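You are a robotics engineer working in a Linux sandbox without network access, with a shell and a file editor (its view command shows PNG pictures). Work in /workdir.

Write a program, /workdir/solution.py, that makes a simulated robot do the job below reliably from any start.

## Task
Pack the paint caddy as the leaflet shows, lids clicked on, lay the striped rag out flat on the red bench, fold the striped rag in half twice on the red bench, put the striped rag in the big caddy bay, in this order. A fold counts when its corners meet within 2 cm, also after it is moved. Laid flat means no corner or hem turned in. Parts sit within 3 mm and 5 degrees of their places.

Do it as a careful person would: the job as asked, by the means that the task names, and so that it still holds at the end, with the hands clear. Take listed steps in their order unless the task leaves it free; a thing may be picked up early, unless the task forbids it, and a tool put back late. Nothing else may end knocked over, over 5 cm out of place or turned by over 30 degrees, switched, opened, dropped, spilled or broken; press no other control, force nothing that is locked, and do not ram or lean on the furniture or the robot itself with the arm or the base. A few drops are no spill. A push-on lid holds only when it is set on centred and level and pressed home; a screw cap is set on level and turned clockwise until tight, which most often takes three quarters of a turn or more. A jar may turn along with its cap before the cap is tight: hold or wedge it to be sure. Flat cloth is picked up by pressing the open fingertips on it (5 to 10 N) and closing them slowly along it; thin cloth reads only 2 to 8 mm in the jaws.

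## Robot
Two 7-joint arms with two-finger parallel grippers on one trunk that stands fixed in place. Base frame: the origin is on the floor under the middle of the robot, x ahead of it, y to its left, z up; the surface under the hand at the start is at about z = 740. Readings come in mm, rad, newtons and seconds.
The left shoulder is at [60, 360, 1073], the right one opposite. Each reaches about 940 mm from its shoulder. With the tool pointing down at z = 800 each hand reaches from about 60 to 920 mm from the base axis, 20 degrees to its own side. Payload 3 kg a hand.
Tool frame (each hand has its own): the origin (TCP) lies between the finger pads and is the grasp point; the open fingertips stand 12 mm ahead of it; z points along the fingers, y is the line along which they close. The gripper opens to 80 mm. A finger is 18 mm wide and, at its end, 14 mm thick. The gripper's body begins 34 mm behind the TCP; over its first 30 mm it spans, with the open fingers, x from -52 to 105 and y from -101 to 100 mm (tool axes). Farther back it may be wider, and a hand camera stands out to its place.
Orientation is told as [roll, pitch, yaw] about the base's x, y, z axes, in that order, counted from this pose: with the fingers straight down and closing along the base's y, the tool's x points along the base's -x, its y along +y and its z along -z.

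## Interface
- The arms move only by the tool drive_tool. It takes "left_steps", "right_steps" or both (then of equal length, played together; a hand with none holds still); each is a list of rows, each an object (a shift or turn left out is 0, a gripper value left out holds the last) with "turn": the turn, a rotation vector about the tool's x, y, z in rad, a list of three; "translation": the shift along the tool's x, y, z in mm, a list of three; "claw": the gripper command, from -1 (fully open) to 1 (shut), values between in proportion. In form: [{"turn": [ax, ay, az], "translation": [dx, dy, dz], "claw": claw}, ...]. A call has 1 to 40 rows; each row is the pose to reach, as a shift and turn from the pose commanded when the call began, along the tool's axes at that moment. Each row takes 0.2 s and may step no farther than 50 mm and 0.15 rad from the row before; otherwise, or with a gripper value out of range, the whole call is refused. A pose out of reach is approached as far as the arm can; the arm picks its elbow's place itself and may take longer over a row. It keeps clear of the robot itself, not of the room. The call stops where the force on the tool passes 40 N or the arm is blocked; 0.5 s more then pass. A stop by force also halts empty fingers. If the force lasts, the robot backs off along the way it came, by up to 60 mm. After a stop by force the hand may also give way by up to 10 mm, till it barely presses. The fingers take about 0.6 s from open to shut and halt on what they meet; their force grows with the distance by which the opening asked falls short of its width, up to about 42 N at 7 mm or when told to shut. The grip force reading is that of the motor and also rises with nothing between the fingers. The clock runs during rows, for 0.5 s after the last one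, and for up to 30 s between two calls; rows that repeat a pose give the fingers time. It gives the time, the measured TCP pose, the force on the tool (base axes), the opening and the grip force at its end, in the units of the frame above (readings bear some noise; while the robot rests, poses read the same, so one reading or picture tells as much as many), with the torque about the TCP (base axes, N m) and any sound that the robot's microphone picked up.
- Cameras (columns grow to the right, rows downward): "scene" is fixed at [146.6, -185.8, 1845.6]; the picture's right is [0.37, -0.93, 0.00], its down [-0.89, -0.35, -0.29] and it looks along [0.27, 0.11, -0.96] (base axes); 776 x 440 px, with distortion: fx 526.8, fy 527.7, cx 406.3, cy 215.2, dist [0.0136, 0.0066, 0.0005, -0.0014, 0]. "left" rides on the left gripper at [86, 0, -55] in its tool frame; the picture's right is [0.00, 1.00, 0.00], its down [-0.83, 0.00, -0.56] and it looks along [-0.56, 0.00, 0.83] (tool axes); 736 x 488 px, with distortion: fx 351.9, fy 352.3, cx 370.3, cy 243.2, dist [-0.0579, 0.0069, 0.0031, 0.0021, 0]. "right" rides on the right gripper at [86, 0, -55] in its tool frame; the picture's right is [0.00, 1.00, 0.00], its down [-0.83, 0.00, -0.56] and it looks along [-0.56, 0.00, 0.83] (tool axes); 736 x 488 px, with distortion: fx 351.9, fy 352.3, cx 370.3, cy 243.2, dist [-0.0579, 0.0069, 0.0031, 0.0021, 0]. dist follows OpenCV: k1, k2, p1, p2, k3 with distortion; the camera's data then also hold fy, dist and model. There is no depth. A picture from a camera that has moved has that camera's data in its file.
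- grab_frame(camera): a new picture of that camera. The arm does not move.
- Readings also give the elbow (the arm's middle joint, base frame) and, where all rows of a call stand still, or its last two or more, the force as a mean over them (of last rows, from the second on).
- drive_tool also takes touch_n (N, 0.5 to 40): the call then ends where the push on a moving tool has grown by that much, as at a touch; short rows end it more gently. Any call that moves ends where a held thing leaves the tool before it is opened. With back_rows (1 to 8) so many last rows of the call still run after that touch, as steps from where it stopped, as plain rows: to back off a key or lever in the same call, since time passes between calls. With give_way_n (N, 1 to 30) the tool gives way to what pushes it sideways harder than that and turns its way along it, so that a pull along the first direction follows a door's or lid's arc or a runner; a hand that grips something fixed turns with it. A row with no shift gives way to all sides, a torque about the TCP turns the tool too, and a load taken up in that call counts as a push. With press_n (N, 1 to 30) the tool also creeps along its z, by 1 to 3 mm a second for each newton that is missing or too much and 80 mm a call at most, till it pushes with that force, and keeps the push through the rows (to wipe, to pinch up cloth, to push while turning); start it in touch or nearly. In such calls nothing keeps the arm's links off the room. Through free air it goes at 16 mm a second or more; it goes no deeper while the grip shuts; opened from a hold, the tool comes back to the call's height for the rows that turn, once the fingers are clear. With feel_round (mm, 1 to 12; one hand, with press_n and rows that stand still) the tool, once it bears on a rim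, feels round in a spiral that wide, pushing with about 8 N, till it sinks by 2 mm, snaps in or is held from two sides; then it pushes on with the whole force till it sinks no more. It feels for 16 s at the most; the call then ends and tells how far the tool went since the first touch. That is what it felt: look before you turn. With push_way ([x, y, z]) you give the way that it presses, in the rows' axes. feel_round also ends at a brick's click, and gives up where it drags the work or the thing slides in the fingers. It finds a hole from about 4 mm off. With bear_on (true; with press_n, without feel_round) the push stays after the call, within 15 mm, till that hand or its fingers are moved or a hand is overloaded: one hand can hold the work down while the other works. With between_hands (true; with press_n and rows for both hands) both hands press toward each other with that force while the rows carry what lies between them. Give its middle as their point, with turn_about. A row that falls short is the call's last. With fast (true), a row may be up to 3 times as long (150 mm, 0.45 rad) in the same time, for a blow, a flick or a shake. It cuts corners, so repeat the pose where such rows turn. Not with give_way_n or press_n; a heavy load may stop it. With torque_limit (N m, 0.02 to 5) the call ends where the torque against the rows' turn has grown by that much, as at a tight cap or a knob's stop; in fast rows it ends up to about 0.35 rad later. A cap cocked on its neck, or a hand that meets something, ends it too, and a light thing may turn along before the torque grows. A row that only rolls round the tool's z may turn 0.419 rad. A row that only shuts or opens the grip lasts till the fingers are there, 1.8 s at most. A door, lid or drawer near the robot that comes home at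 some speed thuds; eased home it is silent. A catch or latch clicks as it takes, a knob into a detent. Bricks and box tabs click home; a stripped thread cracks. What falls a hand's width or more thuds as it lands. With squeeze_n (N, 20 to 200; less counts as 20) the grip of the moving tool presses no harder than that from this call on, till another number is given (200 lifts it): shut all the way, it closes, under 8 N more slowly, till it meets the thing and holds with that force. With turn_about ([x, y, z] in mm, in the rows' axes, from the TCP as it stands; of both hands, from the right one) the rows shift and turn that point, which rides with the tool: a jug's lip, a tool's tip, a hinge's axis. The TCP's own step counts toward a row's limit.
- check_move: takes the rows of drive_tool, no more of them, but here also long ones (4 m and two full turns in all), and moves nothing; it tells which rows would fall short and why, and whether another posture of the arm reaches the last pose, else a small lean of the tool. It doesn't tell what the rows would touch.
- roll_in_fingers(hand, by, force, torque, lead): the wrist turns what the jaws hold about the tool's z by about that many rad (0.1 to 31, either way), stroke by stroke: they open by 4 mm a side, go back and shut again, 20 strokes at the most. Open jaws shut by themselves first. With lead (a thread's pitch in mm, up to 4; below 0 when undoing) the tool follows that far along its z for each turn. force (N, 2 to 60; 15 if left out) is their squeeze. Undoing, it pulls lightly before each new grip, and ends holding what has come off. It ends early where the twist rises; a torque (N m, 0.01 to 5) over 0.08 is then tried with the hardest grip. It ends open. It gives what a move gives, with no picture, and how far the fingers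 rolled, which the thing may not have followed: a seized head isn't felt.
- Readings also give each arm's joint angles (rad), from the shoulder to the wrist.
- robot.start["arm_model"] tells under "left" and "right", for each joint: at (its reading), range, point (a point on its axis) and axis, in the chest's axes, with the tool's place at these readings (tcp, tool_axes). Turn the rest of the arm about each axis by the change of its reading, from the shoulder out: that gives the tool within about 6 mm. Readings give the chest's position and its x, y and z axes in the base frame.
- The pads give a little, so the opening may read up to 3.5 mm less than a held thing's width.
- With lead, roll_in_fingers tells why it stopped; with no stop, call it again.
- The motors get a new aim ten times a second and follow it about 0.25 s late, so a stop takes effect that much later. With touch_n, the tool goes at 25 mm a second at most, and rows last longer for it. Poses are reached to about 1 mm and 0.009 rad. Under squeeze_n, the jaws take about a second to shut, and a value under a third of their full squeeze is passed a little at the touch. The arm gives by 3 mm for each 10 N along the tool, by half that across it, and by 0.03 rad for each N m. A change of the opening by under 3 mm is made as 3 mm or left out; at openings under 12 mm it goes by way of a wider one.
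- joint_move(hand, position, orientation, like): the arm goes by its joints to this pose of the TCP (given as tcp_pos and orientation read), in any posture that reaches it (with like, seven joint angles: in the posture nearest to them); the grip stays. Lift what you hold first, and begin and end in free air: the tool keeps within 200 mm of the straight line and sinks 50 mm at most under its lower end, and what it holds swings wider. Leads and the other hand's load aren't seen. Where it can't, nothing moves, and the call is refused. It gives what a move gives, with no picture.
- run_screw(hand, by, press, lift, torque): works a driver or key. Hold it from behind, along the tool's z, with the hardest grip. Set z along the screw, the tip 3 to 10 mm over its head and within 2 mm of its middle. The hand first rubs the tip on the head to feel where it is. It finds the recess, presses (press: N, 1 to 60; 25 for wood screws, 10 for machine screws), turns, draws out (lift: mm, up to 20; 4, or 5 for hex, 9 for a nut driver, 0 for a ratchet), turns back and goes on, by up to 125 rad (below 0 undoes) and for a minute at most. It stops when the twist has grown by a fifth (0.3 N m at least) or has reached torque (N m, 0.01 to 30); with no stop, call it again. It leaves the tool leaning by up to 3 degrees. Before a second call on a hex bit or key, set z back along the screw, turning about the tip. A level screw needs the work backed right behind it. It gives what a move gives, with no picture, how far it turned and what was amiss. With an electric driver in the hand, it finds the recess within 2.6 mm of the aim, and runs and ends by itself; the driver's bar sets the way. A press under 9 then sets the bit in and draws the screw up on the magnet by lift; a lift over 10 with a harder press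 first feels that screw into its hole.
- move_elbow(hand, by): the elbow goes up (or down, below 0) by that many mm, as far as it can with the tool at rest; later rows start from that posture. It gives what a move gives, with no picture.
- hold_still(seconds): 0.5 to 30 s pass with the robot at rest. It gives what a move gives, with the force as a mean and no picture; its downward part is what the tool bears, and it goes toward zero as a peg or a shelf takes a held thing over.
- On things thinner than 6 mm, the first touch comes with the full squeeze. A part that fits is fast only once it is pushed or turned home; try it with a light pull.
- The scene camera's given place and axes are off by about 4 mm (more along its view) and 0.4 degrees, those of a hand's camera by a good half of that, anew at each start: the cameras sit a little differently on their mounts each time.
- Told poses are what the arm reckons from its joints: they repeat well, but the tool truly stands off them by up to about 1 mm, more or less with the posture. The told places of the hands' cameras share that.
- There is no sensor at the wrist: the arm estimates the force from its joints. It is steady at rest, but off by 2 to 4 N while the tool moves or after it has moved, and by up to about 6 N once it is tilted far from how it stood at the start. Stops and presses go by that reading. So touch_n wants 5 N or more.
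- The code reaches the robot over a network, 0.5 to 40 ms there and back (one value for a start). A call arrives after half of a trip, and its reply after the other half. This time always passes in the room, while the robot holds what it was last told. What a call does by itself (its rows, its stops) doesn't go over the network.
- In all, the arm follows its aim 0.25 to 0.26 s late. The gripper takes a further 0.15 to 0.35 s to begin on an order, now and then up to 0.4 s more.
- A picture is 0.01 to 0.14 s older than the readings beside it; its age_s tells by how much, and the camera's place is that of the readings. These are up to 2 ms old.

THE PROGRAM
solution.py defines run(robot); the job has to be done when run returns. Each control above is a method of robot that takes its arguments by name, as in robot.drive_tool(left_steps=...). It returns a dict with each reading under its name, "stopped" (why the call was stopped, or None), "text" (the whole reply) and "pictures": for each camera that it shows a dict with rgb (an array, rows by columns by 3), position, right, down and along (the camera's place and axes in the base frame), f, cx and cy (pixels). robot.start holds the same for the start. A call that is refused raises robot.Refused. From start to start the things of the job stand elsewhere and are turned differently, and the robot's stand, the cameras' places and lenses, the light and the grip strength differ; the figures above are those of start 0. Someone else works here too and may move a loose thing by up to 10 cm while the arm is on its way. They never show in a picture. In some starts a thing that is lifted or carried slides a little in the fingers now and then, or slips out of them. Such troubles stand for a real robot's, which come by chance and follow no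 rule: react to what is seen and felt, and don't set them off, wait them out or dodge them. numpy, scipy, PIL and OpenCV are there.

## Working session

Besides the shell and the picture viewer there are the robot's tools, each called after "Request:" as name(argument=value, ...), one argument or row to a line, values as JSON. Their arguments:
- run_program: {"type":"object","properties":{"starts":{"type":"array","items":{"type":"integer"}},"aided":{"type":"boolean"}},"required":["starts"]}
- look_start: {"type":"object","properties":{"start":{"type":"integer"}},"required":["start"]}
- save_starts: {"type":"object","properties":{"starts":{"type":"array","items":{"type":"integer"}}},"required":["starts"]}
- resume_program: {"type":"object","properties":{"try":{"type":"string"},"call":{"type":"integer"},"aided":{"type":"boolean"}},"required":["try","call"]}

Start 0 reads:
time: 0.0
left_tcp_pos: [577.6, 171.5, 1028.9]
left_orientation: [0.0, 0.0, 0.0]
left_contact_force: [0.0, 0.0, 0.0]
left_moment: [0.0, 0.0, 0.0]
left_gripper_width: 79.9
left_finger_force: 0.1
left_joint angles: [0.243, 0.054, 0.108, 2.117, -0.007, 0.972, 0.354]
left_elbow: [154.1, 328.1, 1383.9]
right_tcp_pos: [459.5, -269.6, 1044.7]
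right_orientation: [0.0, -0.002, 0.002]
right_contact_force: [0.0, 0.0, 0.0]
right_moment: [0.0, 0.0, 0.0]
right_gripper_width: 79.9
right_finger_force: 0.0
right_joint angles: [0.098, -0.393, 0.12, 2.55, 0.056, 0.981, 0.176]
right_elbow: [14.0, -355.0, 1396.0]
chest position: [0.1, 0.1, 1073.1]
chest axes: [[1.0, 0.0, 0.0], [0.0, 1.0, 0.0], [0.0, 0.0, 1.0]]
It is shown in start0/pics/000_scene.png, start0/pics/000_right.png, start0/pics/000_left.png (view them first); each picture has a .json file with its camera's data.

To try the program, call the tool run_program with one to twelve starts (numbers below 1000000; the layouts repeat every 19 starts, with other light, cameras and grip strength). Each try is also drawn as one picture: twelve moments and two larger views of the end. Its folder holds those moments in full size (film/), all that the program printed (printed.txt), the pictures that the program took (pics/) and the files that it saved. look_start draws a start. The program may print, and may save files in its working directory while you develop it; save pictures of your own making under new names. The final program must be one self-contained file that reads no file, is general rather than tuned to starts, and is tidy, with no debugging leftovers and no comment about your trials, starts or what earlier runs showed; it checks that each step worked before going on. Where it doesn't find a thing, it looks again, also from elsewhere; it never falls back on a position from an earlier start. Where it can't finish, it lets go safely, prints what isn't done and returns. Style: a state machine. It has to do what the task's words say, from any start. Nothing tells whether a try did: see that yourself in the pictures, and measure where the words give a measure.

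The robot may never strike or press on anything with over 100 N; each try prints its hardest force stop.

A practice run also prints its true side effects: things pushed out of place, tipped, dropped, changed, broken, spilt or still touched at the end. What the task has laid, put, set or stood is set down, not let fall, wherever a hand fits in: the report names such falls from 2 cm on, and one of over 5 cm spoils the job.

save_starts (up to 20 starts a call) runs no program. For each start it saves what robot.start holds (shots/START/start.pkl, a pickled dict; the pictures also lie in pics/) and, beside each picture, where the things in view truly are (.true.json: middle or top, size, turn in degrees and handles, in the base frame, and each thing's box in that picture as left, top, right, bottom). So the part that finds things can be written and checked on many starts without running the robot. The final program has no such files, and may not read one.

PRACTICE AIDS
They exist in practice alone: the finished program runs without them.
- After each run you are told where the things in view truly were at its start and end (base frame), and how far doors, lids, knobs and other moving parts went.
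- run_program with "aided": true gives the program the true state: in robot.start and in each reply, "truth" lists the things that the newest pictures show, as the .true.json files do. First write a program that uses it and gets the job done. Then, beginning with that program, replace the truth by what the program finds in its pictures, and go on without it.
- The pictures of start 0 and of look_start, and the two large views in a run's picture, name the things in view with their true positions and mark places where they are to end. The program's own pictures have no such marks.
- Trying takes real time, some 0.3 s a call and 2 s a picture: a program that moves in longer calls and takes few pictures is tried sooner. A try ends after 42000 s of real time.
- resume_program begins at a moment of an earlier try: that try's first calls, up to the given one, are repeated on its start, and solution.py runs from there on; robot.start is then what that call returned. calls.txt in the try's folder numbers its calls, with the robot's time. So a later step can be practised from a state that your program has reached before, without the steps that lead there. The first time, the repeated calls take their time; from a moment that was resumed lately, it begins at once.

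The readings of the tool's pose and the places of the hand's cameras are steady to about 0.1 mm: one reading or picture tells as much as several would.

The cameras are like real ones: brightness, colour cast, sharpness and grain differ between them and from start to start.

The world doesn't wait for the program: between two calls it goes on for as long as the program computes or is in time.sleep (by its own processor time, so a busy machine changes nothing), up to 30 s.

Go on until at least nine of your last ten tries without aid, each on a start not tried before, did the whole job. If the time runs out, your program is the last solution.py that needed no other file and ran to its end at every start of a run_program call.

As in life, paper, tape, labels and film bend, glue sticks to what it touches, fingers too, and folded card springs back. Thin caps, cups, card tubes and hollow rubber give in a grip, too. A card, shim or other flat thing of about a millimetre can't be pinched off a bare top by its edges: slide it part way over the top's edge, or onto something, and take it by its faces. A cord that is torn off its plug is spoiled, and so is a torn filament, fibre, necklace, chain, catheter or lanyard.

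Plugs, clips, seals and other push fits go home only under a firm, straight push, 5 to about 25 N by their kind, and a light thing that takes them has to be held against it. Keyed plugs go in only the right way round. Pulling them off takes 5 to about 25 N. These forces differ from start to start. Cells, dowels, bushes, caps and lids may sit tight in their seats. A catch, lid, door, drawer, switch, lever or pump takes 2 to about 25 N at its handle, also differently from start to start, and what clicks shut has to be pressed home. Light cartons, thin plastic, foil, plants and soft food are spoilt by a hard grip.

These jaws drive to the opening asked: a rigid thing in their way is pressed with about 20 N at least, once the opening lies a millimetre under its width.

```bash
cd /workdir && ls -laR . | head -50 && cat start0/pics/*.json && nproc && free -g && python3 -c "import sys,cv2,numpy,scipy;print(sys.version,cv2.__version__,numpy.__version__,scipy.__version__)"
```

```text
.:
total 16
drwxr-xr-x  4 agent agent 4096 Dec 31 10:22 .
drwxr-xr-x 22 root  root  4096 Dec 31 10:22 ..
drwxr-xr-x  2 agent agent 4096 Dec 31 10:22 pics
drwxr-xr-x  3 agent agent 4096 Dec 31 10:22 start0

./pics:
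total 8
drwxr-xr-x 2 agent agent 4096 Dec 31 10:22 .
drwxr-xr-x 4 agent agent 4096 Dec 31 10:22 ..

./start0:
total 12
drwxr-xr-x 3 agent agent 4096 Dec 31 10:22 .
drwxr-xr-x 4 agent agent 4096 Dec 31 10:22 ..
drwxr-xr-x 2 agent agent 4096 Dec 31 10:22 pics

./start0/pics:
total 1276
drwxr-xr-x 2 agent agent   4096 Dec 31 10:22 .
drwxr-xr-x 3 agent agent   4096 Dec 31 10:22 ..
-rw-r--r-- 1 agent agent    270 Jan  1  1970 000_left.json
-rw-r--r-- 1 agent agent 393192 Jan  1  1970 000_left.png
-rw-r--r-- 1 agent agent    271 Jan  1  1970 000_right.json
-rw-r--r-- 1 agent agent 446259 Jan  1  1970 000_right.png
-rw-r--r-- 1 agent agent    272 Jan  1  1970 000_scene.json
-rw-r--r-- 1 agent agent 446308 Jan  1  1970 000_scene.png
{"position": [492.9, 170.9, 1083.3], "right": [0.0001, 1.0, -0.0001], "down": [0.8266, -0.0, 0.5628], "along": [0.5627, -0.0001, -0.8266], "f": 351.9, "cx": 370.3, "cy": 243.2, "fy": 352.3, "dist": [-0.0579, 0.0069, 0.0031, 0.0021, 0], "model": "radial", "age_s": 0.083}{"position": [373.9, -269.0, 1099.0], "right": [-0.002, 1.0, 0.0006], "down": [0.8254, 0.0014, 0.5646], "along": [0.5646, 0.0016, -0.8254], "f": 351.9, "cx": 370.3, "cy": 243.2, "fy": 352.3, "dist": [-0.0579, 0.0069, 0.0031, 0.0021, 0], "model": "radial", "age_s": 0.085}{"position": [146.6, -185.8, 1845.6], "right": [0.3705, -0.9288, 0.0], "down": [-0.8875, -0.354, -0.295], "along": [0.274, 0.1093, -0.9555], "f": 526.8, "cx": 406.3, "cy": 215.2, "fy": 527.7, "dist": [0.0136, 0.0066, 0.0005, -0.0014, 0], "model": "radial", "age_s": 0.069}2
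               total        used        free      shared  buff/cache   available
Mem:               3           0           3           0           0           3
Swap:              0           0           0
3.13.15 (main, Aug  5 2026, 12:25:43) [GCC 15.3.0] 4.12.0 2.3.5 1.16.1
```

View /workdir/start0/pics/000_scene.png

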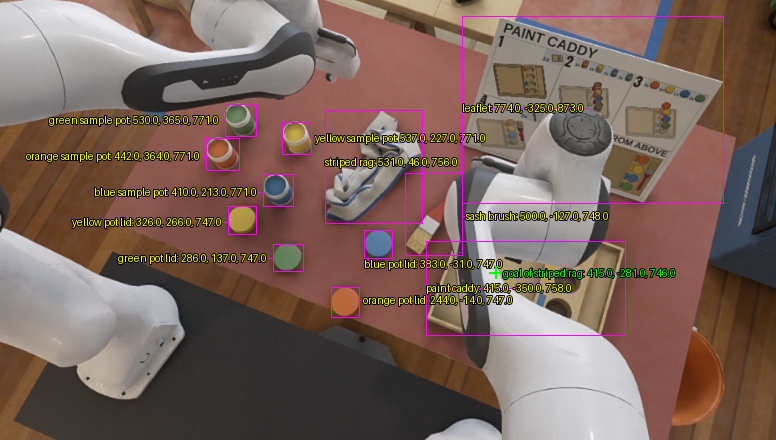

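View /workdir/start0/pics/000_left.png

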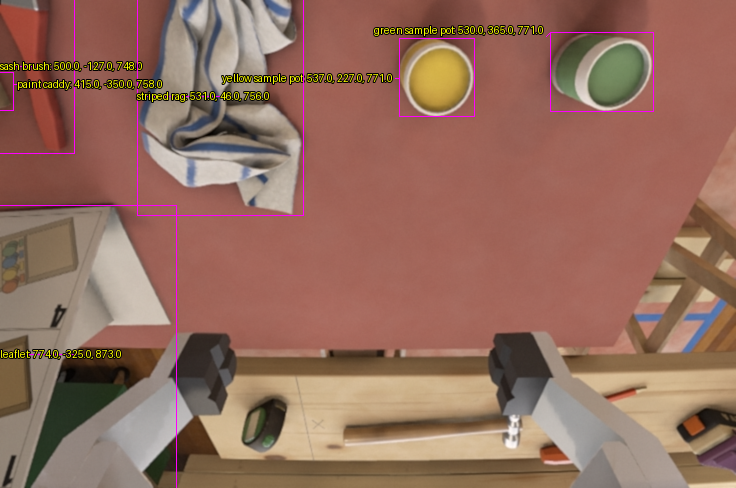

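View /workdir/start0/pics/000_right.png

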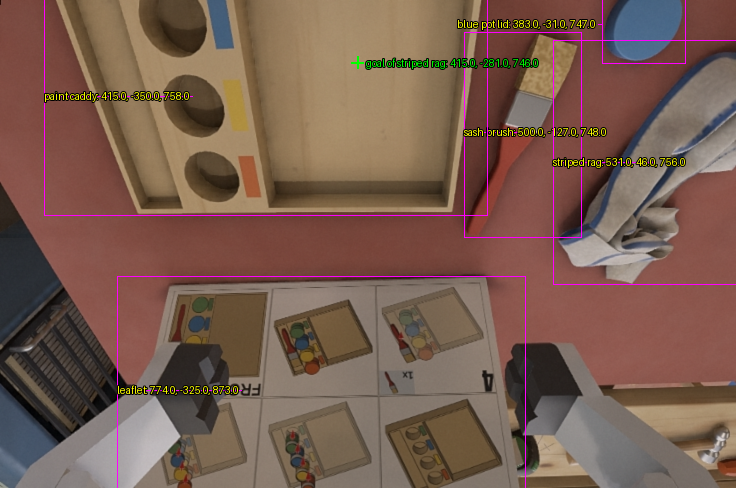

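Request:
save_starts(
  starts=[0,1,2,3,4,5,6,7,8,9,10,11,12,13,14,15,16,17,18],
)

```text
shots/0: start.pkl, pics/000_scene.true.json, pics/000_right.true.json, pics/000_left.true.json
shots/1: start.pkl, pics/000_scene.true.json, pics/000_right.true.json, pics/000_left.true.json
shots/2: start.pkl, pics/000_scene.true.json, pics/000_right.true.json, pics/000_left.true.json
shots/3: start.pkl, pics/000_scene.true.json, pics/000_right.true.json, pics/000_left.true.json
shots/4: start.pkl, pics/000_scene.true.json, pics/000_right.true.json, pics/000_left.true.json
shots/5: start.pkl, pics/000_scene.true.json, pics/000_right.true.json, pics/000_left.true.json
shots/6: start.pkl, pics/000_scene.true.json, pics/000_right.true.json, pics/000_left.true.json
shots/7: start.pkl, pics/000_scene.true.json, pics/000_right.true.json, pics/000_left.true.json
shots/8: start.pkl, pics/000_scene.true.json, pics/000_right.true.json, pics/000_left.true.json
shots/9: start.pkl, pics/000_scene.true.json, pics/000_right.true.json, pics/000_left.true.json
shots/10: start.pkl, pics/000_scene.true.json, pics/000_right.true.json, pics/000_left.true.json
shots/11: start.pkl, pics/000_scene.true.json, pics/000_right.true.json, pics/000_left.true.json
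shots/12: start.pkl, pics/000_scene.true.json, pics/000_right.true.json, pics/000_left.true.json
shots/13: start.pkl, pics/000_scene.true.json, pics/000_right.true.json, pics/000_left.true.json
shots/14: start.pkl, pics/000_scene.true.json, pics/000_right.true.json, pics/000_left.true.json
shots/15: start.pkl, pics/000_scene.true.json, pics/000_right.true.json, pics/000_left.true.json
shots/16: start.pkl, pics/000_scene.true.json, pics/000_right.true.json, pics/000_left.true.json
shots/17: start.pkl, pics/000_scene.true.json, pics/000_right.true.json, pics/000_left.true.json
shots/18: start.pkl, pics/000_scene.true.json, pics/000_right.true.json, pics/000_left.true.json
```

```bash
cd /workdir && ls -R shots | head -40; cat shots/0/pics/*scene*.true.json
```

```text
shots:
0
1
10
11
12
13
14
15
16
17
18
2
3
4
5
6
7
8
9

shots/0:
pics
start.pkl

shots/0/pics:
000_left.json
000_left.png
000_left.true.json
000_right.json
000_right.png
000_right.true.json
000_scene.json
000_scene.png
000_scene.true.json

shots/1:
pics
start.pkl

{"time_s": 0.0, "things": [{"name": "green sample pot", "centre": [530.0, 365.0, 771.0], "size": [52.0, 52.0, 62.0], "yaw": 177.0, "tilt": 0, "foot_top_z": [740.0, 802.0], "box": [225, 104, 256, 136]}, {"name": "blue sample pot", "centre": [410.0, 213.0, 771.0], "size": [52.0, 52.0, 62.0], "yaw": 136.0, "tilt": 0, "foot_top_z": [740.0, 802.0], "box": [263, 174, 293, 206]}, {"name": "yellow sample pot", "centre": [537.0, 227.0, 771.0], "size": [52.0, 52.0, 62.0], "yaw": -88.0, "tilt": 0, "foot_top_z": [740.0, 802.0], "box": [282, 122, 311, 154]}, {"name": "orange sample pot", "centre": [442.0, 364.0, 771.0], "size": [52.0, 52.0, 62.0], "yaw": -26.0, "tilt": 0, "foot_top_z": [740.0, 802.0], "box": [206, 138, 239, 170]}, {"name": "sash brush", "centre":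 [500.0, -127.0, 748.0], "size": [38.0, 208.0, 16.0], "yaw": 77.0, "tilt": 0, "foot_top_z": [739.0, 757.0], "box": [405, 173, 462, 255]}, {"name": "green pot lid", "centre": [286.0, 137.0, 747.0], "size": [58.0, 58.0, 15.0], "yaw": -69.0, "tilt": 0, "foot_top_z": [740.0, 755.0], "box": [273, 244, 303, 271]}, {"name": "blue pot lid", "centre": [383.0, -31.0, 747.0], "size": [58.0, 58.0, 15.0], "yaw": -178.0, "tilt": 0, "foot_top_z": [740.0, 755.0], "box": [364, 230, 392, 258]}, {"name": "yellow pot lid", "centre": [326.0, 266.0, 747.0], "size": [58.0, 58.0, 15.0], "yaw": -95.0, "tilt": 0, "foot_top_z": [740.0, 755.0], "box": [228, 206, 256, 234]}, {"name": "orange pot lid", "centre": [244.0, -14.0, 747.0], "size": [58.0, 58.0, 15.0], "yaw": 51.0, "tilt": 0, "foot_top_z": [740.0, 755.0], "box": [331, 287, 359, 317]}, {"name": "striped rag", "centre": [531.0, 46.0, 756.0], "corners": [[405.0, 51.0, 744.0], [608.0, -45.0, 751.0], [686.0, 87.0, 741.0], [401.0, 100.0, 741.0]], "top_z": 794.0, "own_corners": [[411.0, 56.0, 741.0], [493.0, 109.0, 742.0], [686.0, 87.0, 741.0], [578.0, -31.0, 777.0]], "lies_open": 0.23, "box": [325, 110, 422, 223]}, {"name": "red bench", "top": [570.0, -75.0, 740.0], "size": [1230.0, 680.0], "yaw": -90.0}, {"name": "big caddy bay", "top": [415.0, -281.0, 746.0], "size": [184.0, 272.0], "yaw": -90.0}, {"name": "paint caddy", "centre": [415.0, -350.0, 758.0], "size": [334.0, 284.0, 36.0], "yaw": -90.0, "tilt": 0, "foot_top_z": [740.0, 776.0], "box": [426, 241, 625, 335]}, {"name": "leaflet", "centre": [774.0, -325.0, 873.0], "size": [420.0, 193.0, 265.0], "yaw": -88.0, "tilt": 0, "foot_top_z": [740.0, 1005.0], "box": [462, 16, 723, 203]}]}
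```

```bash
cd /workdir && mkdir -p dev view && cat > dev/summ.py <<'E'
import json,pickle,glob
for s in range(19):
    T={}
    for c in ['scene','left','right']:
        for t in json.load(open(f'shots/{s}/pics/000_{c}.true.json'))['things']:
            T.setdefault(t['name'],t)
    st=pickle.load(open(f'shots/{s}/start.pkl','rb'))
    print('==',s,st['left_tcp_pos'],st['right_tcp_pos'],st['chest position'],st['pictures']['scene']['position'],st['pictures']['scene']['rgb'].shape,st['pictures']['left']['rgb'].shape,st['pictures']['scene']['f'],st['pictures']['left']['f'])
    for n,t in T.items():
        print('   ',n,t.get('centre',t.get('top')),t.get('size'),t.get('yaw'),t.get('tilt'),t.get('lies_open',''),t.get('top_z',''))
E
python3 dev/summ.py; python3 -c "
import pickle
st=pickle.load(open('shots/0/start.pkl','rb'))
for k,v in st.items():
    if k!='pictures': print(k,v)
print({k:v for k,v in st['pictures']['scene'].items() if k!='rgb'})
"
```

```text
== 0 [577.6, 171.5, 1028.9] [459.5, -269.6, 1044.7] [0.1, 0.1, 1073.1] [ 146.6 -185.8 1845.6] (440, 776, 3) (488, 736, 3) 526.8 351.9
    green sample pot [530.0, 365.0, 771.0] [52.0, 52.0, 62.0] 177.0 0  
    blue sample pot [410.0, 213.0, 771.0] [52.0, 52.0, 62.0] 136.0 0  
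    yellow sample pot [537.0, 227.0, 771.0] [52.0, 52.0, 62.0] -88.0 0  
    orange sample pot [442.0, 364.0, 771.0] [52.0, 52.0, 62.0] -26.0 0  
    sash brush [500.0, -127.0, 748.0] [38.0, 208.0, 16.0] 77.0 0  
    green pot lid [286.0, 137.0, 747.0] [58.0, 58.0, 15.0] -69.0 0  
    blue pot lid [383.0, -31.0, 747.0] [58.0, 58.0, 15.0] -178.0 0  
    yellow pot lid [326.0, 266.0, 747.0] [58.0, 58.0, 15.0] -95.0 0  
    orange pot lid [244.0, -14.0, 747.0] [58.0, 58.0, 15.0] 51.0 0  
    striped rag [531.0, 46.0, 756.0] None None None 0.23 794.0
    red bench [570.0, -75.0, 740.0] [1230.0, 680.0] -90.0 None  
    big caddy bay [415.0, -281.0, 746.0] [184.0, 272.0] -90.0 None  
    paint caddy [415.0, -350.0, 758.0] [334.0, 284.0, 36.0] -90.0 0  
    leaflet [774.0, -325.0, 873.0] [420.0, 193.0, 265.0] -88.0 0  
== 1 [588.7, 258.0, 1022.2] [600.9, -143.6, 1044.3] [0.1, -0.1, 1073.1] [  -38.4 -1000.3  1609. ] (440, 776, 3) (488, 736, 3) 609.2 351.9
    green sample pot [631.0, 400.0, 771.0] [52.0, 52.0, 62.0] -92.0 0  
    blue sample pot [524.0, 255.0, 771.0] [52.0, 52.0, 62.0] -157.0 0  
    yellow sample pot [427.0, 444.0, 771.0] [52.0, 52.0, 62.0] 98.0 0  
    orange sample pot [537.0, 433.0, 771.0] [52.0, 52.0, 62.0] 160.0 0  
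    sash brush [528.0, -28.0, 748.0] [38.0, 208.0, 16.0] -82.0 0  
    green pot lid [311.0, 297.0, 747.0] [58.0, 58.0, 15.0] -93.0 0  
    blue pot lid [353.0, 16.0, 747.0] [58.0, 58.0, 15.0] 166.0 0  
    yellow pot lid [422.0, 313.0, 747.0] [58.0, 58.0, 15.0] 36.0 0  
    orange pot lid [395.0, 158.0, 747.0] [58.0, 58.0, 15.0] 141.0 0  
    striped rag [640.0, 79.0, 759.0] None None None 0.25 799.0
    red bench [620.0, -25.0, 740.0] [1230.0, 680.0] -90.0 None  
    big caddy bay [465.0, -231.0, 746.0] [184.0, 272.0] -90.0 None  
    leaflet [794.0, -333.0, 873.0] [420.0, 193.0, 265.0] -100.0 0  
    paint caddy [465.0, -300.0, 758.0] [334.0, 284.0, 36.0] -90.0 0  
== 2 [503.7, 259.0, 1023.7] [528.8, -98.1, 1036.5] [-0.0, -0.1, 1072.9] [ 137.2 -616.8 1498.9] (440, 776, 3) (488, 736, 3) 609.2 351.9
    green sample pot [553.0, 485.0, 771.0] [52.0, 52.0, 62.0] -116.0 0  
    blue sample pot [442.0, 314.0, 771.0] [52.0, 52.0, 62.0] 169.0 0  
    yellow sample pot [570.0, 288.0, 771.0] [52.0, 52.0, 62.0] -168.0 0  
    orange sample pot [464.0, 459.0, 771.0] [52.0, 52.0, 62.0] -19.0 0  
    sash brush [495.0, 10.0, 748.0] [38.0, 208.0, 16.0] -112.0 0  
    green pot lid [351.0, 315.0, 747.0] [58.0, 58.0, 15.0] 71.0 0  
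    blue pot lid [330.0, 97.0, 747.0] [58.0, 58.0, 15.0] 6.0 0  
    orange pot lid [370.0, 209.0, 747.0] [58.0, 58.0, 15.0] -10.0 0  
    striped rag [627.0, 158.0, 759.0] None None None 0.23 813.0
    red bench [620.0, 25.0, 740.0] [1230.0, 680.0] -90.0 None  
    big caddy bay [465.0, -181.0, 746.0] [184.0, 272.0] -90.0 None  
    paint caddy [465.0, -250.0, 758.0] [334.0, 284.0, 36.0] -90.0 0  
    leaflet [796.0, -240.0, 873.0] [420.0, 193.0, 265.0] -98.0 0  
== 3 [579.3, 193.2, 1009.8] [574.2, -211.6, 1067.9] [0.0, -0.1, 1073.0] [ 142.5 -976.8 1749. ] (440, 776, 3) (488, 736, 3) 609.2 351.9
    green sample pot [781.0, 149.0, 771.0] [52.0, 52.0, 62.0] 31.0 0  
    blue sample pot [662.0, 273.0, 771.0] [52.0, 52.0, 62.0] 81.0 0  
    yellow sample pot [461.0, 351.0, 771.0] [52.0, 52.0, 62.0] 9.0 0  
    orange sample pot [683.0, 396.0, 771.0] [52.0, 52.0, 62.0] 23.0 0  
    sash brush [480.0, -120.0, 748.0] [38.0, 208.0, 16.0] -95.0 0  
    green pot lid [471.0, 227.0, 747.0] [58.0, 58.0, 15.0] -72.0 0  
    blue pot lid [413.0, 7.0, 747.0] [58.0, 58.0, 15.0] 142.0 0  
    yellow pot lid [369.0, 367.0, 747.0] [58.0, 58.0, 15.0] -109.0 0  
    orange pot lid [376.0, 132.0, 747.0] [58.0, 58.0, 15.0] -89.0 0  
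    striped rag [654.0, 35.0, 754.0] None None None 0.28 796.0
    red bench [670.0, -75.0, 740.0] [1230.0, 680.0] -90.0 None  
    big caddy bay [515.0, -281.0, 746.0] [184.0, 272.0] -90.0 None  
    paint caddy [515.0, -350.0, 758.0] [334.0, 284.0, 36.0] -90.0 0  
    leaflet [845.0, -353.0, 873.0] [420.0, 193.0, 265.0] -98.0 0  
== 4 [638.2, 224.3, 1071.5] [603.9, -241.0, 1036.0] [-0.2, -0.1, 1073.1] [  50.  -742.3 1325. ] (440, 776, 3) (488, 736, 3) 599.8 351.9
    green sample pot [681.0, 237.0, 771.0] [52.0, 52.0, 62.0] -92.0 0  
    blue sample pot [508.0, 75.0, 771.0] [52.0, 52.0, 62.0] 86.0 0  
    yellow sample pot [443.0, 447.0, 771.0] [52.0, 52.0, 62.0] -145.0 0  
    orange sample pot [589.0, 295.0, 771.0] [52.0, 52.0, 62.0] -29.0 0  
    sash brush [582.0, -127.0, 748.0] [38.0, 208.0, 16.0] -87.0 0  
    green pot lid [570.0, 171.0, 747.0] [58.0, 58.0, 15.0] 64.0 0  
    blue pot lid [472.0, -10.0, 747.0] [58.0, 58.0, 15.0] -112.0 0  
    yellow pot lid [438.0, 229.0, 747.0] [58.0, 58.0, 15.0] 106.0 0  
    orange pot lid [617.0, 415.0, 747.0] [58.0, 58.0, 15.0] -107.0 0  
    striped rag [681.0, 46.0, 756.0] None None None 0.23 794.0
    red bench [720.0, -75.0, 740.0] [1230.0, 680.0] -90.0 None  
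    big caddy bay [565.0, -281.0, 746.0] [184.0, 272.0] -90.0 None  
    paint caddy [565.0, -350.0, 758.0] [334.0, 284.0, 36.0] -90.0 0  
    leaflet [850.0, -331.0, 873.0] [420.0, 193.0, 265.0] -82.0 0  
== 5 [568.8, 298.7, 1048.8] [548.8, -204.3, 1035.5] [0.2, 0.0, 1073.0] [ 355.   -63.2 1909.5] (440, 776, 3) (488, 736, 3) 588.3 351.9
    green sample pot [407.0, 326.0, 771.0] [52.0, 52.0, 62.0] -139.0 0  
    blue sample pot [515.0, 496.0, 771.0] [52.0, 52.0, 62.0] -39.0 0  
    yellow sample pot [701.0, 390.0, 771.0] [52.0, 52.0, 62.0] -10.0 0  
    orange sample pot [664.0, 276.0, 771.0] [52.0, 52.0, 62.0] -111.0 0  
    sash brush [525.0, -55.0, 748.0] [38.0, 208.0, 16.0] 75.0 0  
    green pot lid [538.0, 240.0, 747.0] [58.0, 58.0, 15.0] -62.0 0  
    blue pot lid [489.0, 83.0, 747.0] [58.0, 58.0, 15.0] 46.0 0  
    yellow pot lid [530.0, 371.0, 747.0] [58.0, 58.0, 15.0] -18.0 0  
    orange pot lid [428.0, 214.0, 747.0] [58.0, 58.0, 15.0] -62.0 0  
    striped rag [681.0, 96.0, 756.0] None None None 0.23 794.0
    red bench [720.0, -25.0, 740.0] [1230.0, 680.0] -90.0 None  
    big caddy bay [565.0, -231.0, 746.0] [184.0, 272.0] -90.0 None  
    paint caddy [565.0, -300.0, 758.0] [334.0, 284.0, 36.0] -90.0 0  
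    leaflet [921.0, -228.0, 873.0] [420.0, 193.0, 265.0] -97.0 0  
== 6 [393.3, 345.2, 1000.2] [595.3, -113.5, 1066.4] [-0.0, -0.0, 1073.0] [  315.2 -1170.   1398.4] (440, 776, 3) (488, 736, 3) 609.2 351.9
    green sample pot [560.0, 497.0, 771.0] [52.0, 52.0, 62.0] -17.0 0  
    blue sample pot [488.0, 310.0, 771.0] [52.0, 52.0, 62.0] 176.0 0  
    yellow sample pot [393.0, 546.0, 771.0] [52.0, 52.0, 62.0] 97.0 0  
    orange sample pot [431.0, 393.0, 771.0] [52.0, 52.0, 62.0] 54.0 0  
    sash brush [586.0, 66.0, 748.0] [38.0, 208.0, 16.0] 97.0 0  
    green pot lid [649.0, 396.0, 747.0] [58.0, 58.0, 15.0] 71.0 0  
    blue pot lid [378.0, 99.0, 747.0] [58.0, 58.0, 15.0] -68.0 0  
    yellow pot lid [523.0, 396.0, 747.0] [58.0, 58.0, 15.0] -10.0 0  
    orange pot lid [427.0, 216.0, 747.0] [58.0, 58.0, 15.0] -110.0 0  
    striped rag [631.0, 196.0, 756.0] None None None 0.23 794.0
    red bench [670.0, 75.0, 740.0] [1230.0, 680.0] -90.0 None  
    big caddy bay [515.0, -131.0, 746.0] [184.0, 272.0] -90.0 None  
    leaflet [803.0, -259.0, 873.0] [420.0, 193.0, 265.0] -82.0 0  
    paint caddy [515.0, -200.0, 758.0] [334.0, 284.0, 36.0] -90.0 0  
== 7 [601.7, 330.2, 1000.4] [481.8, -56.0, 1018.9] [0.1, -0.0, 1073.0] [ -919.4 -1003.2  2197.3] (440, 776, 3) (488, 736, 3) 609.2 351.9
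    green sample pot [508.0, 518.0, 771.0] [52.0, 52.0, 62.0] 143.0 0  
    blue sample pot [616.0, 440.0, 771.0] [52.0, 52.0, 62.0] 124.0 0  
    yellow sample pot [719.0, 365.0, 771.0] [52.0, 52.0, 62.0] -20.0 0  
    orange sample pot [662.0, 254.0, 771.0] [52.0, 52.0, 62.0] -140.0 0  
    sash brush [563.0, 48.0, 748.0] [38.0, 208.0, 16.0] -96.0 0  
    green pot lid [397.0, 218.0, 747.0] [58.0, 58.0, 15.0] 58.0 0  
    blue pot lid [437.0, 344.0, 747.0] [58.0, 58.0, 15.0] 112.0 0  
    yellow pot lid [532.0, 331.0, 747.0] [58.0, 58.0, 15.0] 39.0 0  
    orange pot lid [502.0, 224.0, 747.0] [58.0, 58.0, 15.0] -139.0 0  
    striped rag [688.0, 162.0, 758.0] None None None 0.26 797.0
    red bench [720.0, 25.0, 740.0] [1230.0, 680.0] -90.0 None  
    big caddy bay [565.0, -181.0, 746.0] [184.0, 272.0] -90.0 None  
    paint caddy [565.0, -250.0, 758.0] [334.0, 284.0, 36.0] -90.0 0  
== 8 [526.3, 373.5, 1068.1] [483.2, -45.0, 1039.6] [0.0, 0.1, 1073.0] [ 331.8 -105.9 1859.6] (440, 776, 3) (488, 736, 3) 491.9 351.9
    green sample pot [544.0, 562.0, 771.0] [52.0, 52.0, 62.0] 48.0 0  
    blue sample pot [455.0, 542.0, 771.0] [52.0, 52.0, 62.0] -68.0 0  
    yellow sample pot [769.0, 431.0, 771.0] [52.0, 52.0, 62.0] -11.0 0  
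    orange sample pot [783.0, 342.0, 771.0] [52.0, 52.0, 62.0] 138.0 0  
    sash brush [666.0, 72.0, 748.0] [38.0, 208.0, 16.0] 72.0 0  
    green pot lid [476.0, 427.0, 747.0] [58.0, 58.0, 15.0] -121.0 0  
    blue pot lid [467.0, 184.0, 747.0] [58.0, 58.0, 15.0] -8.0 0  
    yellow pot lid [574.0, 430.0, 747.0] [58.0, 58.0, 15.0] -164.0 0  
    orange pot lid [565.0, 198.0, 747.0] [58.0, 58.0, 15.0] -96.0 0  
    striped rag [731.0, 196.0, 756.0] None None None 0.23 794.0
    red bench [770.0, 75.0, 740.0] [1230.0, 680.0] -90.0 None  
    big caddy bay [615.0, -131.0, 746.0] [184.0, 272.0] -90.0 None  
    paint caddy [615.0, -200.0, 758.0] [334.0, 284.0, 36.0] -90.0 0  
== 9 [501.5, 196.4, 1003.3] [614.4, -183.8, 1054.0] [0.0, 0.1, 1073.1] [ 131.4 -724.9 1587.9] (440, 776, 3) (488, 736, 3) 609.2 351.9
    green sample pot [479.0, 191.0, 771.0] [52.0, 52.0, 62.0] -9.0 0  
    blue sample pot [604.0, 316.0, 771.0] [52.0, 52.0, 62.0] -62.0 0  
    yellow sample pot [380.0, 408.0, 771.0] [52.0, 52.0, 62.0] -61.0 0  
    orange sample pot [456.0, 80.0, 771.0] [52.0, 52.0, 62.0] 76.0 0  
    sash brush [486.0, -114.0, 748.0] [38.0, 208.0, 16.0] -90.0 0  
    green pot lid [582.0, 219.0, 747.0] [58.0, 58.0, 15.0] -164.0 0  
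    blue pot lid [461.0, -21.0, 747.0] [58.0, 58.0, 15.0] -41.0 0  
    yellow pot lid [524.0, 443.0, 747.0] [58.0, 58.0, 15.0] -158.0 0  
    orange pot lid [459.0, 313.0, 747.0] [58.0, 58.0, 15.0] 36.0 0  
    striped rag [631.0, 46.0, 756.0] None None None 0.23 794.0
    red bench [670.0, -75.0, 740.0] [1230.0, 680.0] -90.0 None  
    big caddy bay [515.0, -281.0, 746.0] [184.0, 272.0] -90.0 None  
    leaflet [778.0, -428.0, 873.0] [420.0, 193.0, 265.0] -91.0 0  
    paint caddy [515.0, -350.0, 758.0] [334.0, 284.0, 36.0] -90.0 0  
== 10 [554.1, 298.8, 1020.6] [587.1, -215.1, 1017.0] [0.1, -0.1, 1073.1] [  88.  -759.  1508.8] (440, 776, 3) (488, 736, 3) 609.2 351.9
    green sample pot [347.0, 362.0, 771.0] [52.0, 52.0, 62.0] -130.0 0  
    blue sample pot [376.0, 481.0, 771.0] [52.0, 52.0, 62.0] 117.0 0  
    yellow sample pot [636.0, 238.0, 771.0] [52.0, 52.0, 62.0] 118.0 0  
    orange sample pot [482.0, 472.0, 771.0] [52.0, 52.0, 62.0] 11.0 0  
    sash brush [406.0, -22.0, 748.0] [38.0, 208.0, 16.0] 115.0 0  
    green pot lid [337.0, 269.0, 747.0] [58.0, 58.0, 15.0] -8.0 0  
    blue pot lid [379.0, 97.0, 747.0] [58.0, 58.0, 15.0] 55.0 0  
    yellow pot lid [503.0, 225.0, 747.0] [58.0, 58.0, 15.0] 122.0 0  
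    orange pot lid [356.0, 186.0, 747.0] [58.0, 58.0, 15.0] -83.0 0  
    striped rag [581.0, 96.0, 756.0] None None None 0.23 794.0
    red bench [620.0, -25.0, 740.0] [1230.0, 680.0] -90.0 None  
    big caddy bay [465.0, -231.0, 746.0] [184.0, 272.0] -90.0 None  
    leaflet [755.0, -344.0, 873.0] [420.0, 193.0, 265.0] -90.0 0  
    paint caddy [465.0, -300.0, 758.0] [334.0, 284.0, 36.0] -90.0 0  
== 11 [659.8, 205.5, 998.9] [559.3, -274.4, 1005.7] [0.0, -0.0, 1073.1] [  24.2  704.2 1471. ] (440, 776, 3) (488, 736, 3) 576.4 351.9
    green sample pot [474.0, 282.0, 771.0] [52.0, 52.0, 62.0] 70.0 0  
    blue sample pot [694.0, 164.0, 771.0] [52.0, 52.0, 62.0] 98.0 0  
    yellow sample pot [354.0, 274.0, 771.0] [52.0, 52.0, 62.0] 61.0 0  
    orange sample pot [591.0, 254.0, 771.0] [52.0, 52.0, 62.0] -137.0 0  
    sash brush [383.0, -32.0, 748.0] [38.0, 208.0, 16.0] 179.0 0  
    green pot lid [384.0, 176.0, 747.0] [58.0, 58.0, 15.0] 130.0 0  
    blue pot lid [295.0, 27.0, 747.0] [58.0, 58.0, 15.0] 126.0 0  
    yellow pot lid [479.0, 426.0, 747.0] [58.0, 58.0, 15.0] 64.0 0  
    orange pot lid [539.0, -80.0, 747.0] [58.0, 58.0, 15.0] -43.0 0  
    striped rag [581.0, 46.0, 756.0] None None None 0.23 794.0
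    red bench [620.0, -75.0, 740.0] [1230.0, 680.0] -90.0 None  
    big caddy bay [465.0, -281.0, 746.0] [184.0, 272.0] -90.0 None  
    paint caddy [465.0, -350.0, 758.0] [334.0, 284.0, 36.0] -90.0 0  
    leaflet [806.0, -305.0, 873.0] [420.0, 193.0, 265.0] -104.0 0  
== 12 [590.9, 153.4, 1058.9] [572.7, -308.1, 1011.9] [-0.1, -0.1, 1073.1] [  28.2 -699.5 1371.2] (440, 776, 3) (488, 736, 3) 588.5 351.9
    green sample pot [500.0, 158.0, 771.0] [52.0, 52.0, 62.0] -104.0 0  
    blue sample pot [618.0, 233.0, 771.0] [52.0, 52.0, 62.0] 66.0 0  
    yellow sample pot [598.0, 116.0, 771.0] [52.0, 52.0, 62.0] -61.0 0  
    orange sample pot [497.0, 266.0, 771.0] [52.0, 52.0, 62.0] -168.0 0  
    sash brush [562.0, -145.0, 748.0] [38.0, 208.0, 16.0] -86.0 0  
    green pot lid [463.0, 66.0, 747.0] [58.0, 58.0, 15.0] -178.0 0  
    blue pot lid [382.0, -3.0, 747.0] [58.0, 58.0, 15.0] -178.0 0  
    yellow pot lid [382.0, 168.0, 747.0] [58.0, 58.0, 15.0] -109.0 0  
    orange pot lid [391.0, 294.0, 747.0] [58.0, 58.0, 15.0] -88.0 0  
    striped rag [616.0, -42.0, 755.0] None None None 0.29 796.0
    red bench [670.0, -125.0, 740.0] [1230.0, 680.0] -90.0 None  
    big caddy bay [515.0, -331.0, 746.0] [184.0, 272.0] -90.0 None  
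    paint caddy [515.0, -400.0, 758.0] [334.0, 284.0, 36.0] -90.0 0  
    leaflet [852.0, -313.0, 873.0] [420.0, 193.0, 265.0] -94.0 0  
== 13 [521.4, 352.8, 1068.2] [478.5, -78.4, 1057.1] [0.0, 0.1, 1073.0] [ 489.8 -812.8 1451.5] (440, 776, 3) (488, 736, 3) 486.5 351.9
    green sample pot [774.0, 391.0, 771.0] [52.0, 52.0, 62.0] 17.0 0  
    blue sample pot [520.0, 525.0, 771.0] [52.0, 52.0, 62.0] 135.0 0  
    yellow sample pot [657.0, 419.0, 771.0] [52.0, 52.0, 62.0] -12.0 0  
    orange sample pot [699.0, 304.0, 771.0] [52.0, 52.0, 62.0] 152.0 0  
    sash brush [584.0, 47.0, 748.0] [38.0, 208.0, 16.0] -76.0 0  
    green pot lid [552.0, 334.0, 747.0] [58.0, 58.0, 15.0] -31.0 0  
    blue pot lid [496.0, 207.0, 747.0] [58.0, 58.0, 15.0] 54.0 0  
    yellow pot lid [434.0, 363.0, 747.0] [58.0, 58.0, 15.0] 84.0 0  
    orange pot lid [407.0, 240.0, 747.0] [58.0, 58.0, 15.0] -81.0 0  
    striped rag [669.0, 177.0, 761.0] None None None 0.24 811.0
    red bench [720.0, 75.0, 740.0] [1230.0, 680.0] -90.0 None  
    big caddy bay [565.0, -131.0, 746.0] [184.0, 272.0] -90.0 None  
    paint caddy [565.0, -200.0, 758.0] [334.0, 284.0, 36.0] -90.0 0  
== 14 [595.3, 274.8, 1018.6] [545.9, -194.0, 1075.0] [-0.0, -0.1, 1073.1] [ 171.8 -771.9 1491.6] (440, 776, 3) (488, 736, 3) 609.2 351.9
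    green sample pot [765.0, 358.0, 771.0] [52.0, 52.0, 62.0] 48.0 0  
    blue sample pot [401.0, 142.0, 771.0] [52.0, 52.0, 62.0] 3.0 0  
    yellow sample pot [485.0, 227.0, 771.0] [52.0, 52.0, 62.0] -152.0 0  
    orange sample pot [407.0, 424.0, 771.0] [52.0, 52.0, 62.0] -97.0 0  
    sash brush [474.0, -41.0, 748.0] [38.0, 208.0, 16.0] -179.0 0  
    green pot lid [392.0, 244.0, 747.0] [58.0, 58.0, 15.0] -120.0 0  
    blue pot lid [655.0, 274.0, 747.0] [58.0, 58.0, 15.0] 152.0 0  
    yellow pot lid [625.0, 414.0, 747.0] [58.0, 58.0, 15.0] 149.0 0  
    orange pot lid [403.0, -78.0, 747.0] [58.0, 58.0, 15.0] -96.0 0  
    striped rag [631.0, 46.0, 756.0] None None None 0.23 794.0
    red bench [670.0, -75.0, 740.0] [1230.0, 680.0] -90.0 None  
    big caddy bay [515.0, -281.0, 746.0] [184.0, 272.0] -90.0 None  
    paint caddy [515.0, -350.0, 758.0] [334.0, 284.0, 36.0] -90.0 0  
    leaflet [841.0, -385.0, 873.0] [420.0, 193.0, 265.0] -98.0 0  
== 15 [477.6, 311.2, 1034.4] [501.2, -146.6, 1006.3] [0.1, -0.1, 1073.1] [ 438.9 -482.5 1755.9] (440, 776, 3) (488, 736, 3) 463.7 351.9
    green sample pot [600.0, 513.0, 771.0] [52.0, 52.0, 62.0] 169.0 0  
    blue sample pot [857.0, 444.0, 771.0] [52.0, 52.0, 62.0] 175.0 0  
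    yellow sample pot [487.0, 220.0, 771.0] [52.0, 52.0, 62.0] 29.0 0  
    orange sample pot [804.0, 340.0, 771.0] [52.0, 52.0, 62.0] -88.0 0  
    sash brush [544.0, 30.0, 748.0] [38.0, 208.0, 16.0] -99.0 0  
    green pot lid [640.0, 424.0, 747.0] [58.0, 58.0, 15.0] 7.0 0  
    blue pot lid [528.0, 128.0, 747.0] [58.0, 58.0, 15.0] -65.0 0  
    yellow pot lid [469.0, 567.0, 747.0] [58.0, 58.0, 15.0] 144.0 0  
    orange pot lid [542.0, 321.0, 747.0] [58.0, 58.0, 15.0] -140.0 0  
    striped rag [731.0, 196.0, 756.0] None None None 0.23 794.0
    red bench [770.0, 75.0, 740.0] [1230.0, 680.0] -90.0 None  
    big caddy bay [615.0, -131.0, 746.0] [184.0, 272.0] -90.0 None  
    paint caddy [615.0, -200.0, 758.0] [334.0, 284.0, 36.0] -90.0 0  
== 16 [546.1, 190.9, 1066.1] [464.9, -270.4, 1044.1] [0.0, 0.1, 1073.0] [  123.9 -1071.   1627.9] (440, 776, 3) (488, 736, 3) 609.2 351.9
    green sample pot [728.0, 128.0, 771.0] [52.0, 52.0, 62.0] 36.0 0  
    blue sample pot [487.0, 106.0, 771.0] [52.0, 52.0, 62.0] -89.0 0  
    yellow sample pot [515.0, 263.0, 771.0] [52.0, 52.0, 62.0] -94.0 0  
    orange sample pot [611.0, 190.0, 771.0] [52.0, 52.0, 62.0] 124.0 0  
    sash brush [615.0, -186.0, 748.0] [38.0, 208.0, 16.0] -84.0 0  
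    green pot lid [428.0, 211.0, 747.0] [58.0, 58.0, 15.0] -63.0 0  
    blue pot lid [530.0, -101.0, 747.0] [58.0, 58.0, 15.0] 18.0 0  
    yellow pot lid [624.0, 292.0, 747.0] [58.0, 58.0, 15.0] 100.0 0  
    orange pot lid [432.0, -90.0, 747.0] [58.0, 58.0, 15.0] 167.0 0  
    striped rag [699.0, 20.0, 758.0] None None None 0.22 796.0
    red bench [720.0, -125.0, 740.0] [1230.0, 680.0] -90.0 None  
    big caddy bay [565.0, -331.0, 746.0] [184.0, 272.0] -90.0 None  
    paint caddy [565.0, -400.0, 758.0] [334.0, 284.0, 36.0] -90.0 0  
== 17 [539.6, 251.6, 1034.5] [653.3, -226.9, 1054.9] [-0.2, 0.0, 1073.0] [ 239.5 -628.4 1511.1] (440, 776, 3) (488, 736, 3) 609.2 351.9
    green sample pot [748.0, 242.0, 771.0] [52.0, 52.0, 62.0] 158.0 0  
    blue sample pot [475.0, 402.0, 771.0] [52.0, 52.0, 62.0] 145.0 0  
    yellow sample pot [527.0, 277.0, 771.0] [52.0, 52.0, 62.0] 54.0 0  
    orange sample pot [660.0, 217.0, 771.0] [52.0, 52.0, 62.0] 18.0 0  
    sash brush [602.0, -63.0, 748.0] [38.0, 208.0, 16.0] -92.0 0  
    green pot lid [400.0, 292.0, 747.0] [58.0, 58.0, 15.0] -88.0 0  
    blue pot lid [457.0, 79.0, 747.0] [58.0, 58.0, 15.0] 70.0 0  
    yellow pot lid [645.0, 404.0, 747.0] [58.0, 58.0, 15.0] 23.0 0  
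    orange pot lid [478.0, 188.0, 747.0] [58.0, 58.0, 15.0] 1.0 0  
    striped rag [679.0, 84.0, 759.0] None None None 0.26 800.0
    red bench [720.0, -25.0, 740.0] [1230.0, 680.0] -90.0 None  
    big caddy bay [565.0, -231.0, 746.0] [184.0, 272.0] -90.0 None  
    leaflet [867.0, -251.0, 873.0] [420.0, 193.0, 265.0] -87.0 0  
    paint caddy [565.0, -300.0, 758.0] [334.0, 284.0, 36.0] -90.0 0  
== 18 [526.0, 314.1, 1002.5] [647.4, -247.0, 1033.7] [0.1, -0.0, 1072.9] [ 128.1 -648.1 1479.5] (440, 776, 3) (488, 736, 3) 609.2 351.9
    green sample pot [717.0, 268.0, 771.0] [52.0, 52.0, 62.0] -178.0 0  
    blue sample pot [455.0, 239.0, 771.0] [52.0, 52.0, 62.0] -104.0 0  
    yellow sample pot [545.0, 361.0, 771.0] [52.0, 52.0, 62.0] 13.0 0  
    orange sample pot [616.0, 250.0, 771.0] [52.0, 52.0, 62.0] 42.0 0  
    sash brush [475.0, -72.0, 748.0] [38.0, 208.0, 16.0] 98.0 0  
    green pot lid [362.0, 312.0, 747.0] [58.0, 58.0, 15.0] -120.0 0  
    blue pot lid [414.0, 14.0, 747.0] [58.0, 58.0, 15.0] -178.0 0  
    yellow pot lid [354.0, 456.0, 747.0] [58.0, 58.0, 15.0] 116.0 0  
    orange pot lid [359.0, 151.0, 747.0] [58.0, 58.0, 15.0] 138.0 0  
    striped rag [632.0, 85.0, 763.0] None None None 0.21 820.0
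    red bench [620.0, -25.0, 740.0] [1230.0, 680.0] -90.0 None  
    big caddy bay [465.0, -231.0, 746.0] [184.0, 272.0] -90.0 None  
    leaflet [808.0, -256.0, 873.0] [420.0, 193.0, 265.0] -97.0 0  
    paint caddy [465.0, -300.0, 758.0] [334.0, 284.0, 36.0] -90.0 0  
stopped None
text time: 0.0
left_tcp_pos: [577.6, 171.5, 1028.9]
left_orientation: [0.0, 0.0, 0.0]
left_contact_force: [0.0, 0.0, 0.0]
left_moment: [0.0, 0.0, 0.0]
left_gripper_width: 79.9
left_finger_force: 0.1
left_joint angles: [0.243, 0.054, 0.108, 2.117, -0.007, 0.972, 0.354]
left_elbow: [154.1, 328.1, 1383.9]
right_tcp_pos: [459.5, -269.6, 1044.7]
right_orientation: [0.0, -0.002, 0.002]
right_contact_force: [0.0, 0.0, 0.0]
right_moment: [0.0, 0.0, 0.0]
right_gripper_width: 79.9
right_finger_force: 0.0
right_joint angles: [0.098, -0.393, 0.12, 2.55, 0.056, 0.981, 0.176]
right_elbow: [14.0, -355.0, 1396.0]
chest position: [0.1, 0.1, 1073.1]
chest axes: [[1.0, 0.0, 0.0], [0.0, 1.0, 0.0], [0.0, 0.0, 1.0]]
time 0.0
left_tcp_pos [577.6, 171.5, 1028.9]
left_orientation [0.0, 0.0, 0.0]
left_contact_force [0.0, 0.0, 0.0]
left_moment [0.0, 0.0, 0.0]
left_gripper_width 79.9
left_finger_force 0.1
left_joint angles [0.243, 0.054, 0.108, 2.117, -0.007, 0.972, 0.354]
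left_elbow [154.1, 328.1, 1383.9]
right_tcp_pos [459.5, -269.6, 1044.7]
right_orientation [0.0, -0.002, 0.002]
right_contact_force [0.0, 0.0, 0.0]
right_moment [0.0, 0.0, 0.0]
right_gripper_width 79.9
right_finger_force 0.0
right_joint angles [0.098, -0.393, 0.12, 2.55, 0.056, 0.981, 0.176]
right_elbow [14.0, -355.0, 1396.0]
chest position [0.1, 0.1, 1073.1]
chest axes [[1.0, 0.0, 0.0], [0.0, 1.0, 0.0], [0.0, 0.0, 1.0]]
arm_model {'left': {'at': [0.24208, 0.05393, 0.10873, 2.11639, -0.00698, 0.97162, 0.35448], 'range': [[-2.86234, 2.86234], [-1.72788, 1.72788], [-2.86234, 2.86234], [0.10472, 3.03687], [-2.86234, 2.86234], [-0.57596, 3.12414], [-3.64774, 2.07694]], 'point': [[60.0, 360.0, 0.0], [60.0, 360.0, 0.0], [76.5, 355.9, 315.5], [153.9, 327.6, 311.1], [495.1, 201.9, 162.7], [495.1, 201.9, 162.7], [577.6, 171.4, 55.7]], 'axis': [[0.0, 0.0, -1.0], [0.2397, 0.9709, 0.0], [-0.0523, 0.0129, -0.9985], [0.3434, 0.9392, -0.0058], [-0.7745, 0.2867, 0.564], [0.3471, 0.9378, -0.0001], [0.0, 0.0001, 1.0]], 'slides': [False, False, False, False, False, False, False], 'tcp': [577.6, 171.4, -44.3], 'tool_axes': [[-1.0, 0.0001, 0.0], [0.0001, 1.0, -0.0001], [0.0, -0.0001, -1.0]]}, 'right': {'at': [0.09844, -0.39218, 0.12025, 2.54993, 0.05498, 0.98, 0.17698], 'range': [[-2.86234, 2.86234], [-1.72788, 1.72788], [-2.86234, 2.86234], [0.10472, 3.03687], [-2.86234, 2.86234], [-0.57596, 3.12414], [-3.64774, 2.07694]], 'point': [[60.0, -360.0, 0.0], [60.0, -360.0, 0.0], [-60.2, -371.9, 292.0], [14.2, -354.6, 323.3], [372.6, -285.1, 178.6], [372.6, -285.1, 178.6], [459.4, -269.4, 71.7]], 'axis': [[0.0, 0.0, 1.0], [-0.0983, 0.9952, 0.0], [-0.3803, -0.0376, 0.9241], [-0.2079, 0.9771, -0.0458], [0.8183, 0.1481, -0.5553], [-0.1781, 0.984, -0.0001], [0.0019, 0.0003, -1.0]], 'slides': [False, False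, False, False, False, False, False], 'tcp': [459.6, -269.4, -28.3], 'tool_axes': [[-1.0, -0.002, -0.0019], [-0.002, 1.0, 0.0003], [0.0019, 0.0003, -1.0]]}}
{'position': array([ 146.6, -185.8, 1845.6]), 'right': array([ 0.3705, -0.9288,  0.    ]), 'down': array([-0.8875, -0.354 , -0.295 ]), 'along': array([ 0.274 ,  0.1093, -0.9555]), 'f': 526.8, 'cx': 406.3, 'cy': 215.2, 'fy': 527.7, 'dist': array([ 0.0136,  0.0066,  0.0005, -0.0014,  0.    ]), 'model': 'radial', 'age_s': 0.069}
```

```bash
cd /workdir && python3 -c "
import pickle,cv2,numpy as np
ims=[]
for s in range(19):
    st=pickle.load(open(f'shots/{s}/start.pkl','rb'))
    im=np.array(st['pictures']['scene']['rgb'])[:,:,::-1].copy()
    im=cv2.resize(im,(776,440))
    cv2.putText(im,str(s),(10,30),0,1,(0,255,255),2)
    ims.append(im)
while len(ims)%6: ims.append(ims[0]*0)
for k in range(0,len(ims),6):
    cv2.imwrite(f'view/sc{k//6}.png',np.vstack([np.hstack(ims[k+i*2:k+i*2+2]) for i in range(3)]))
"
```

```text
(no output)
```

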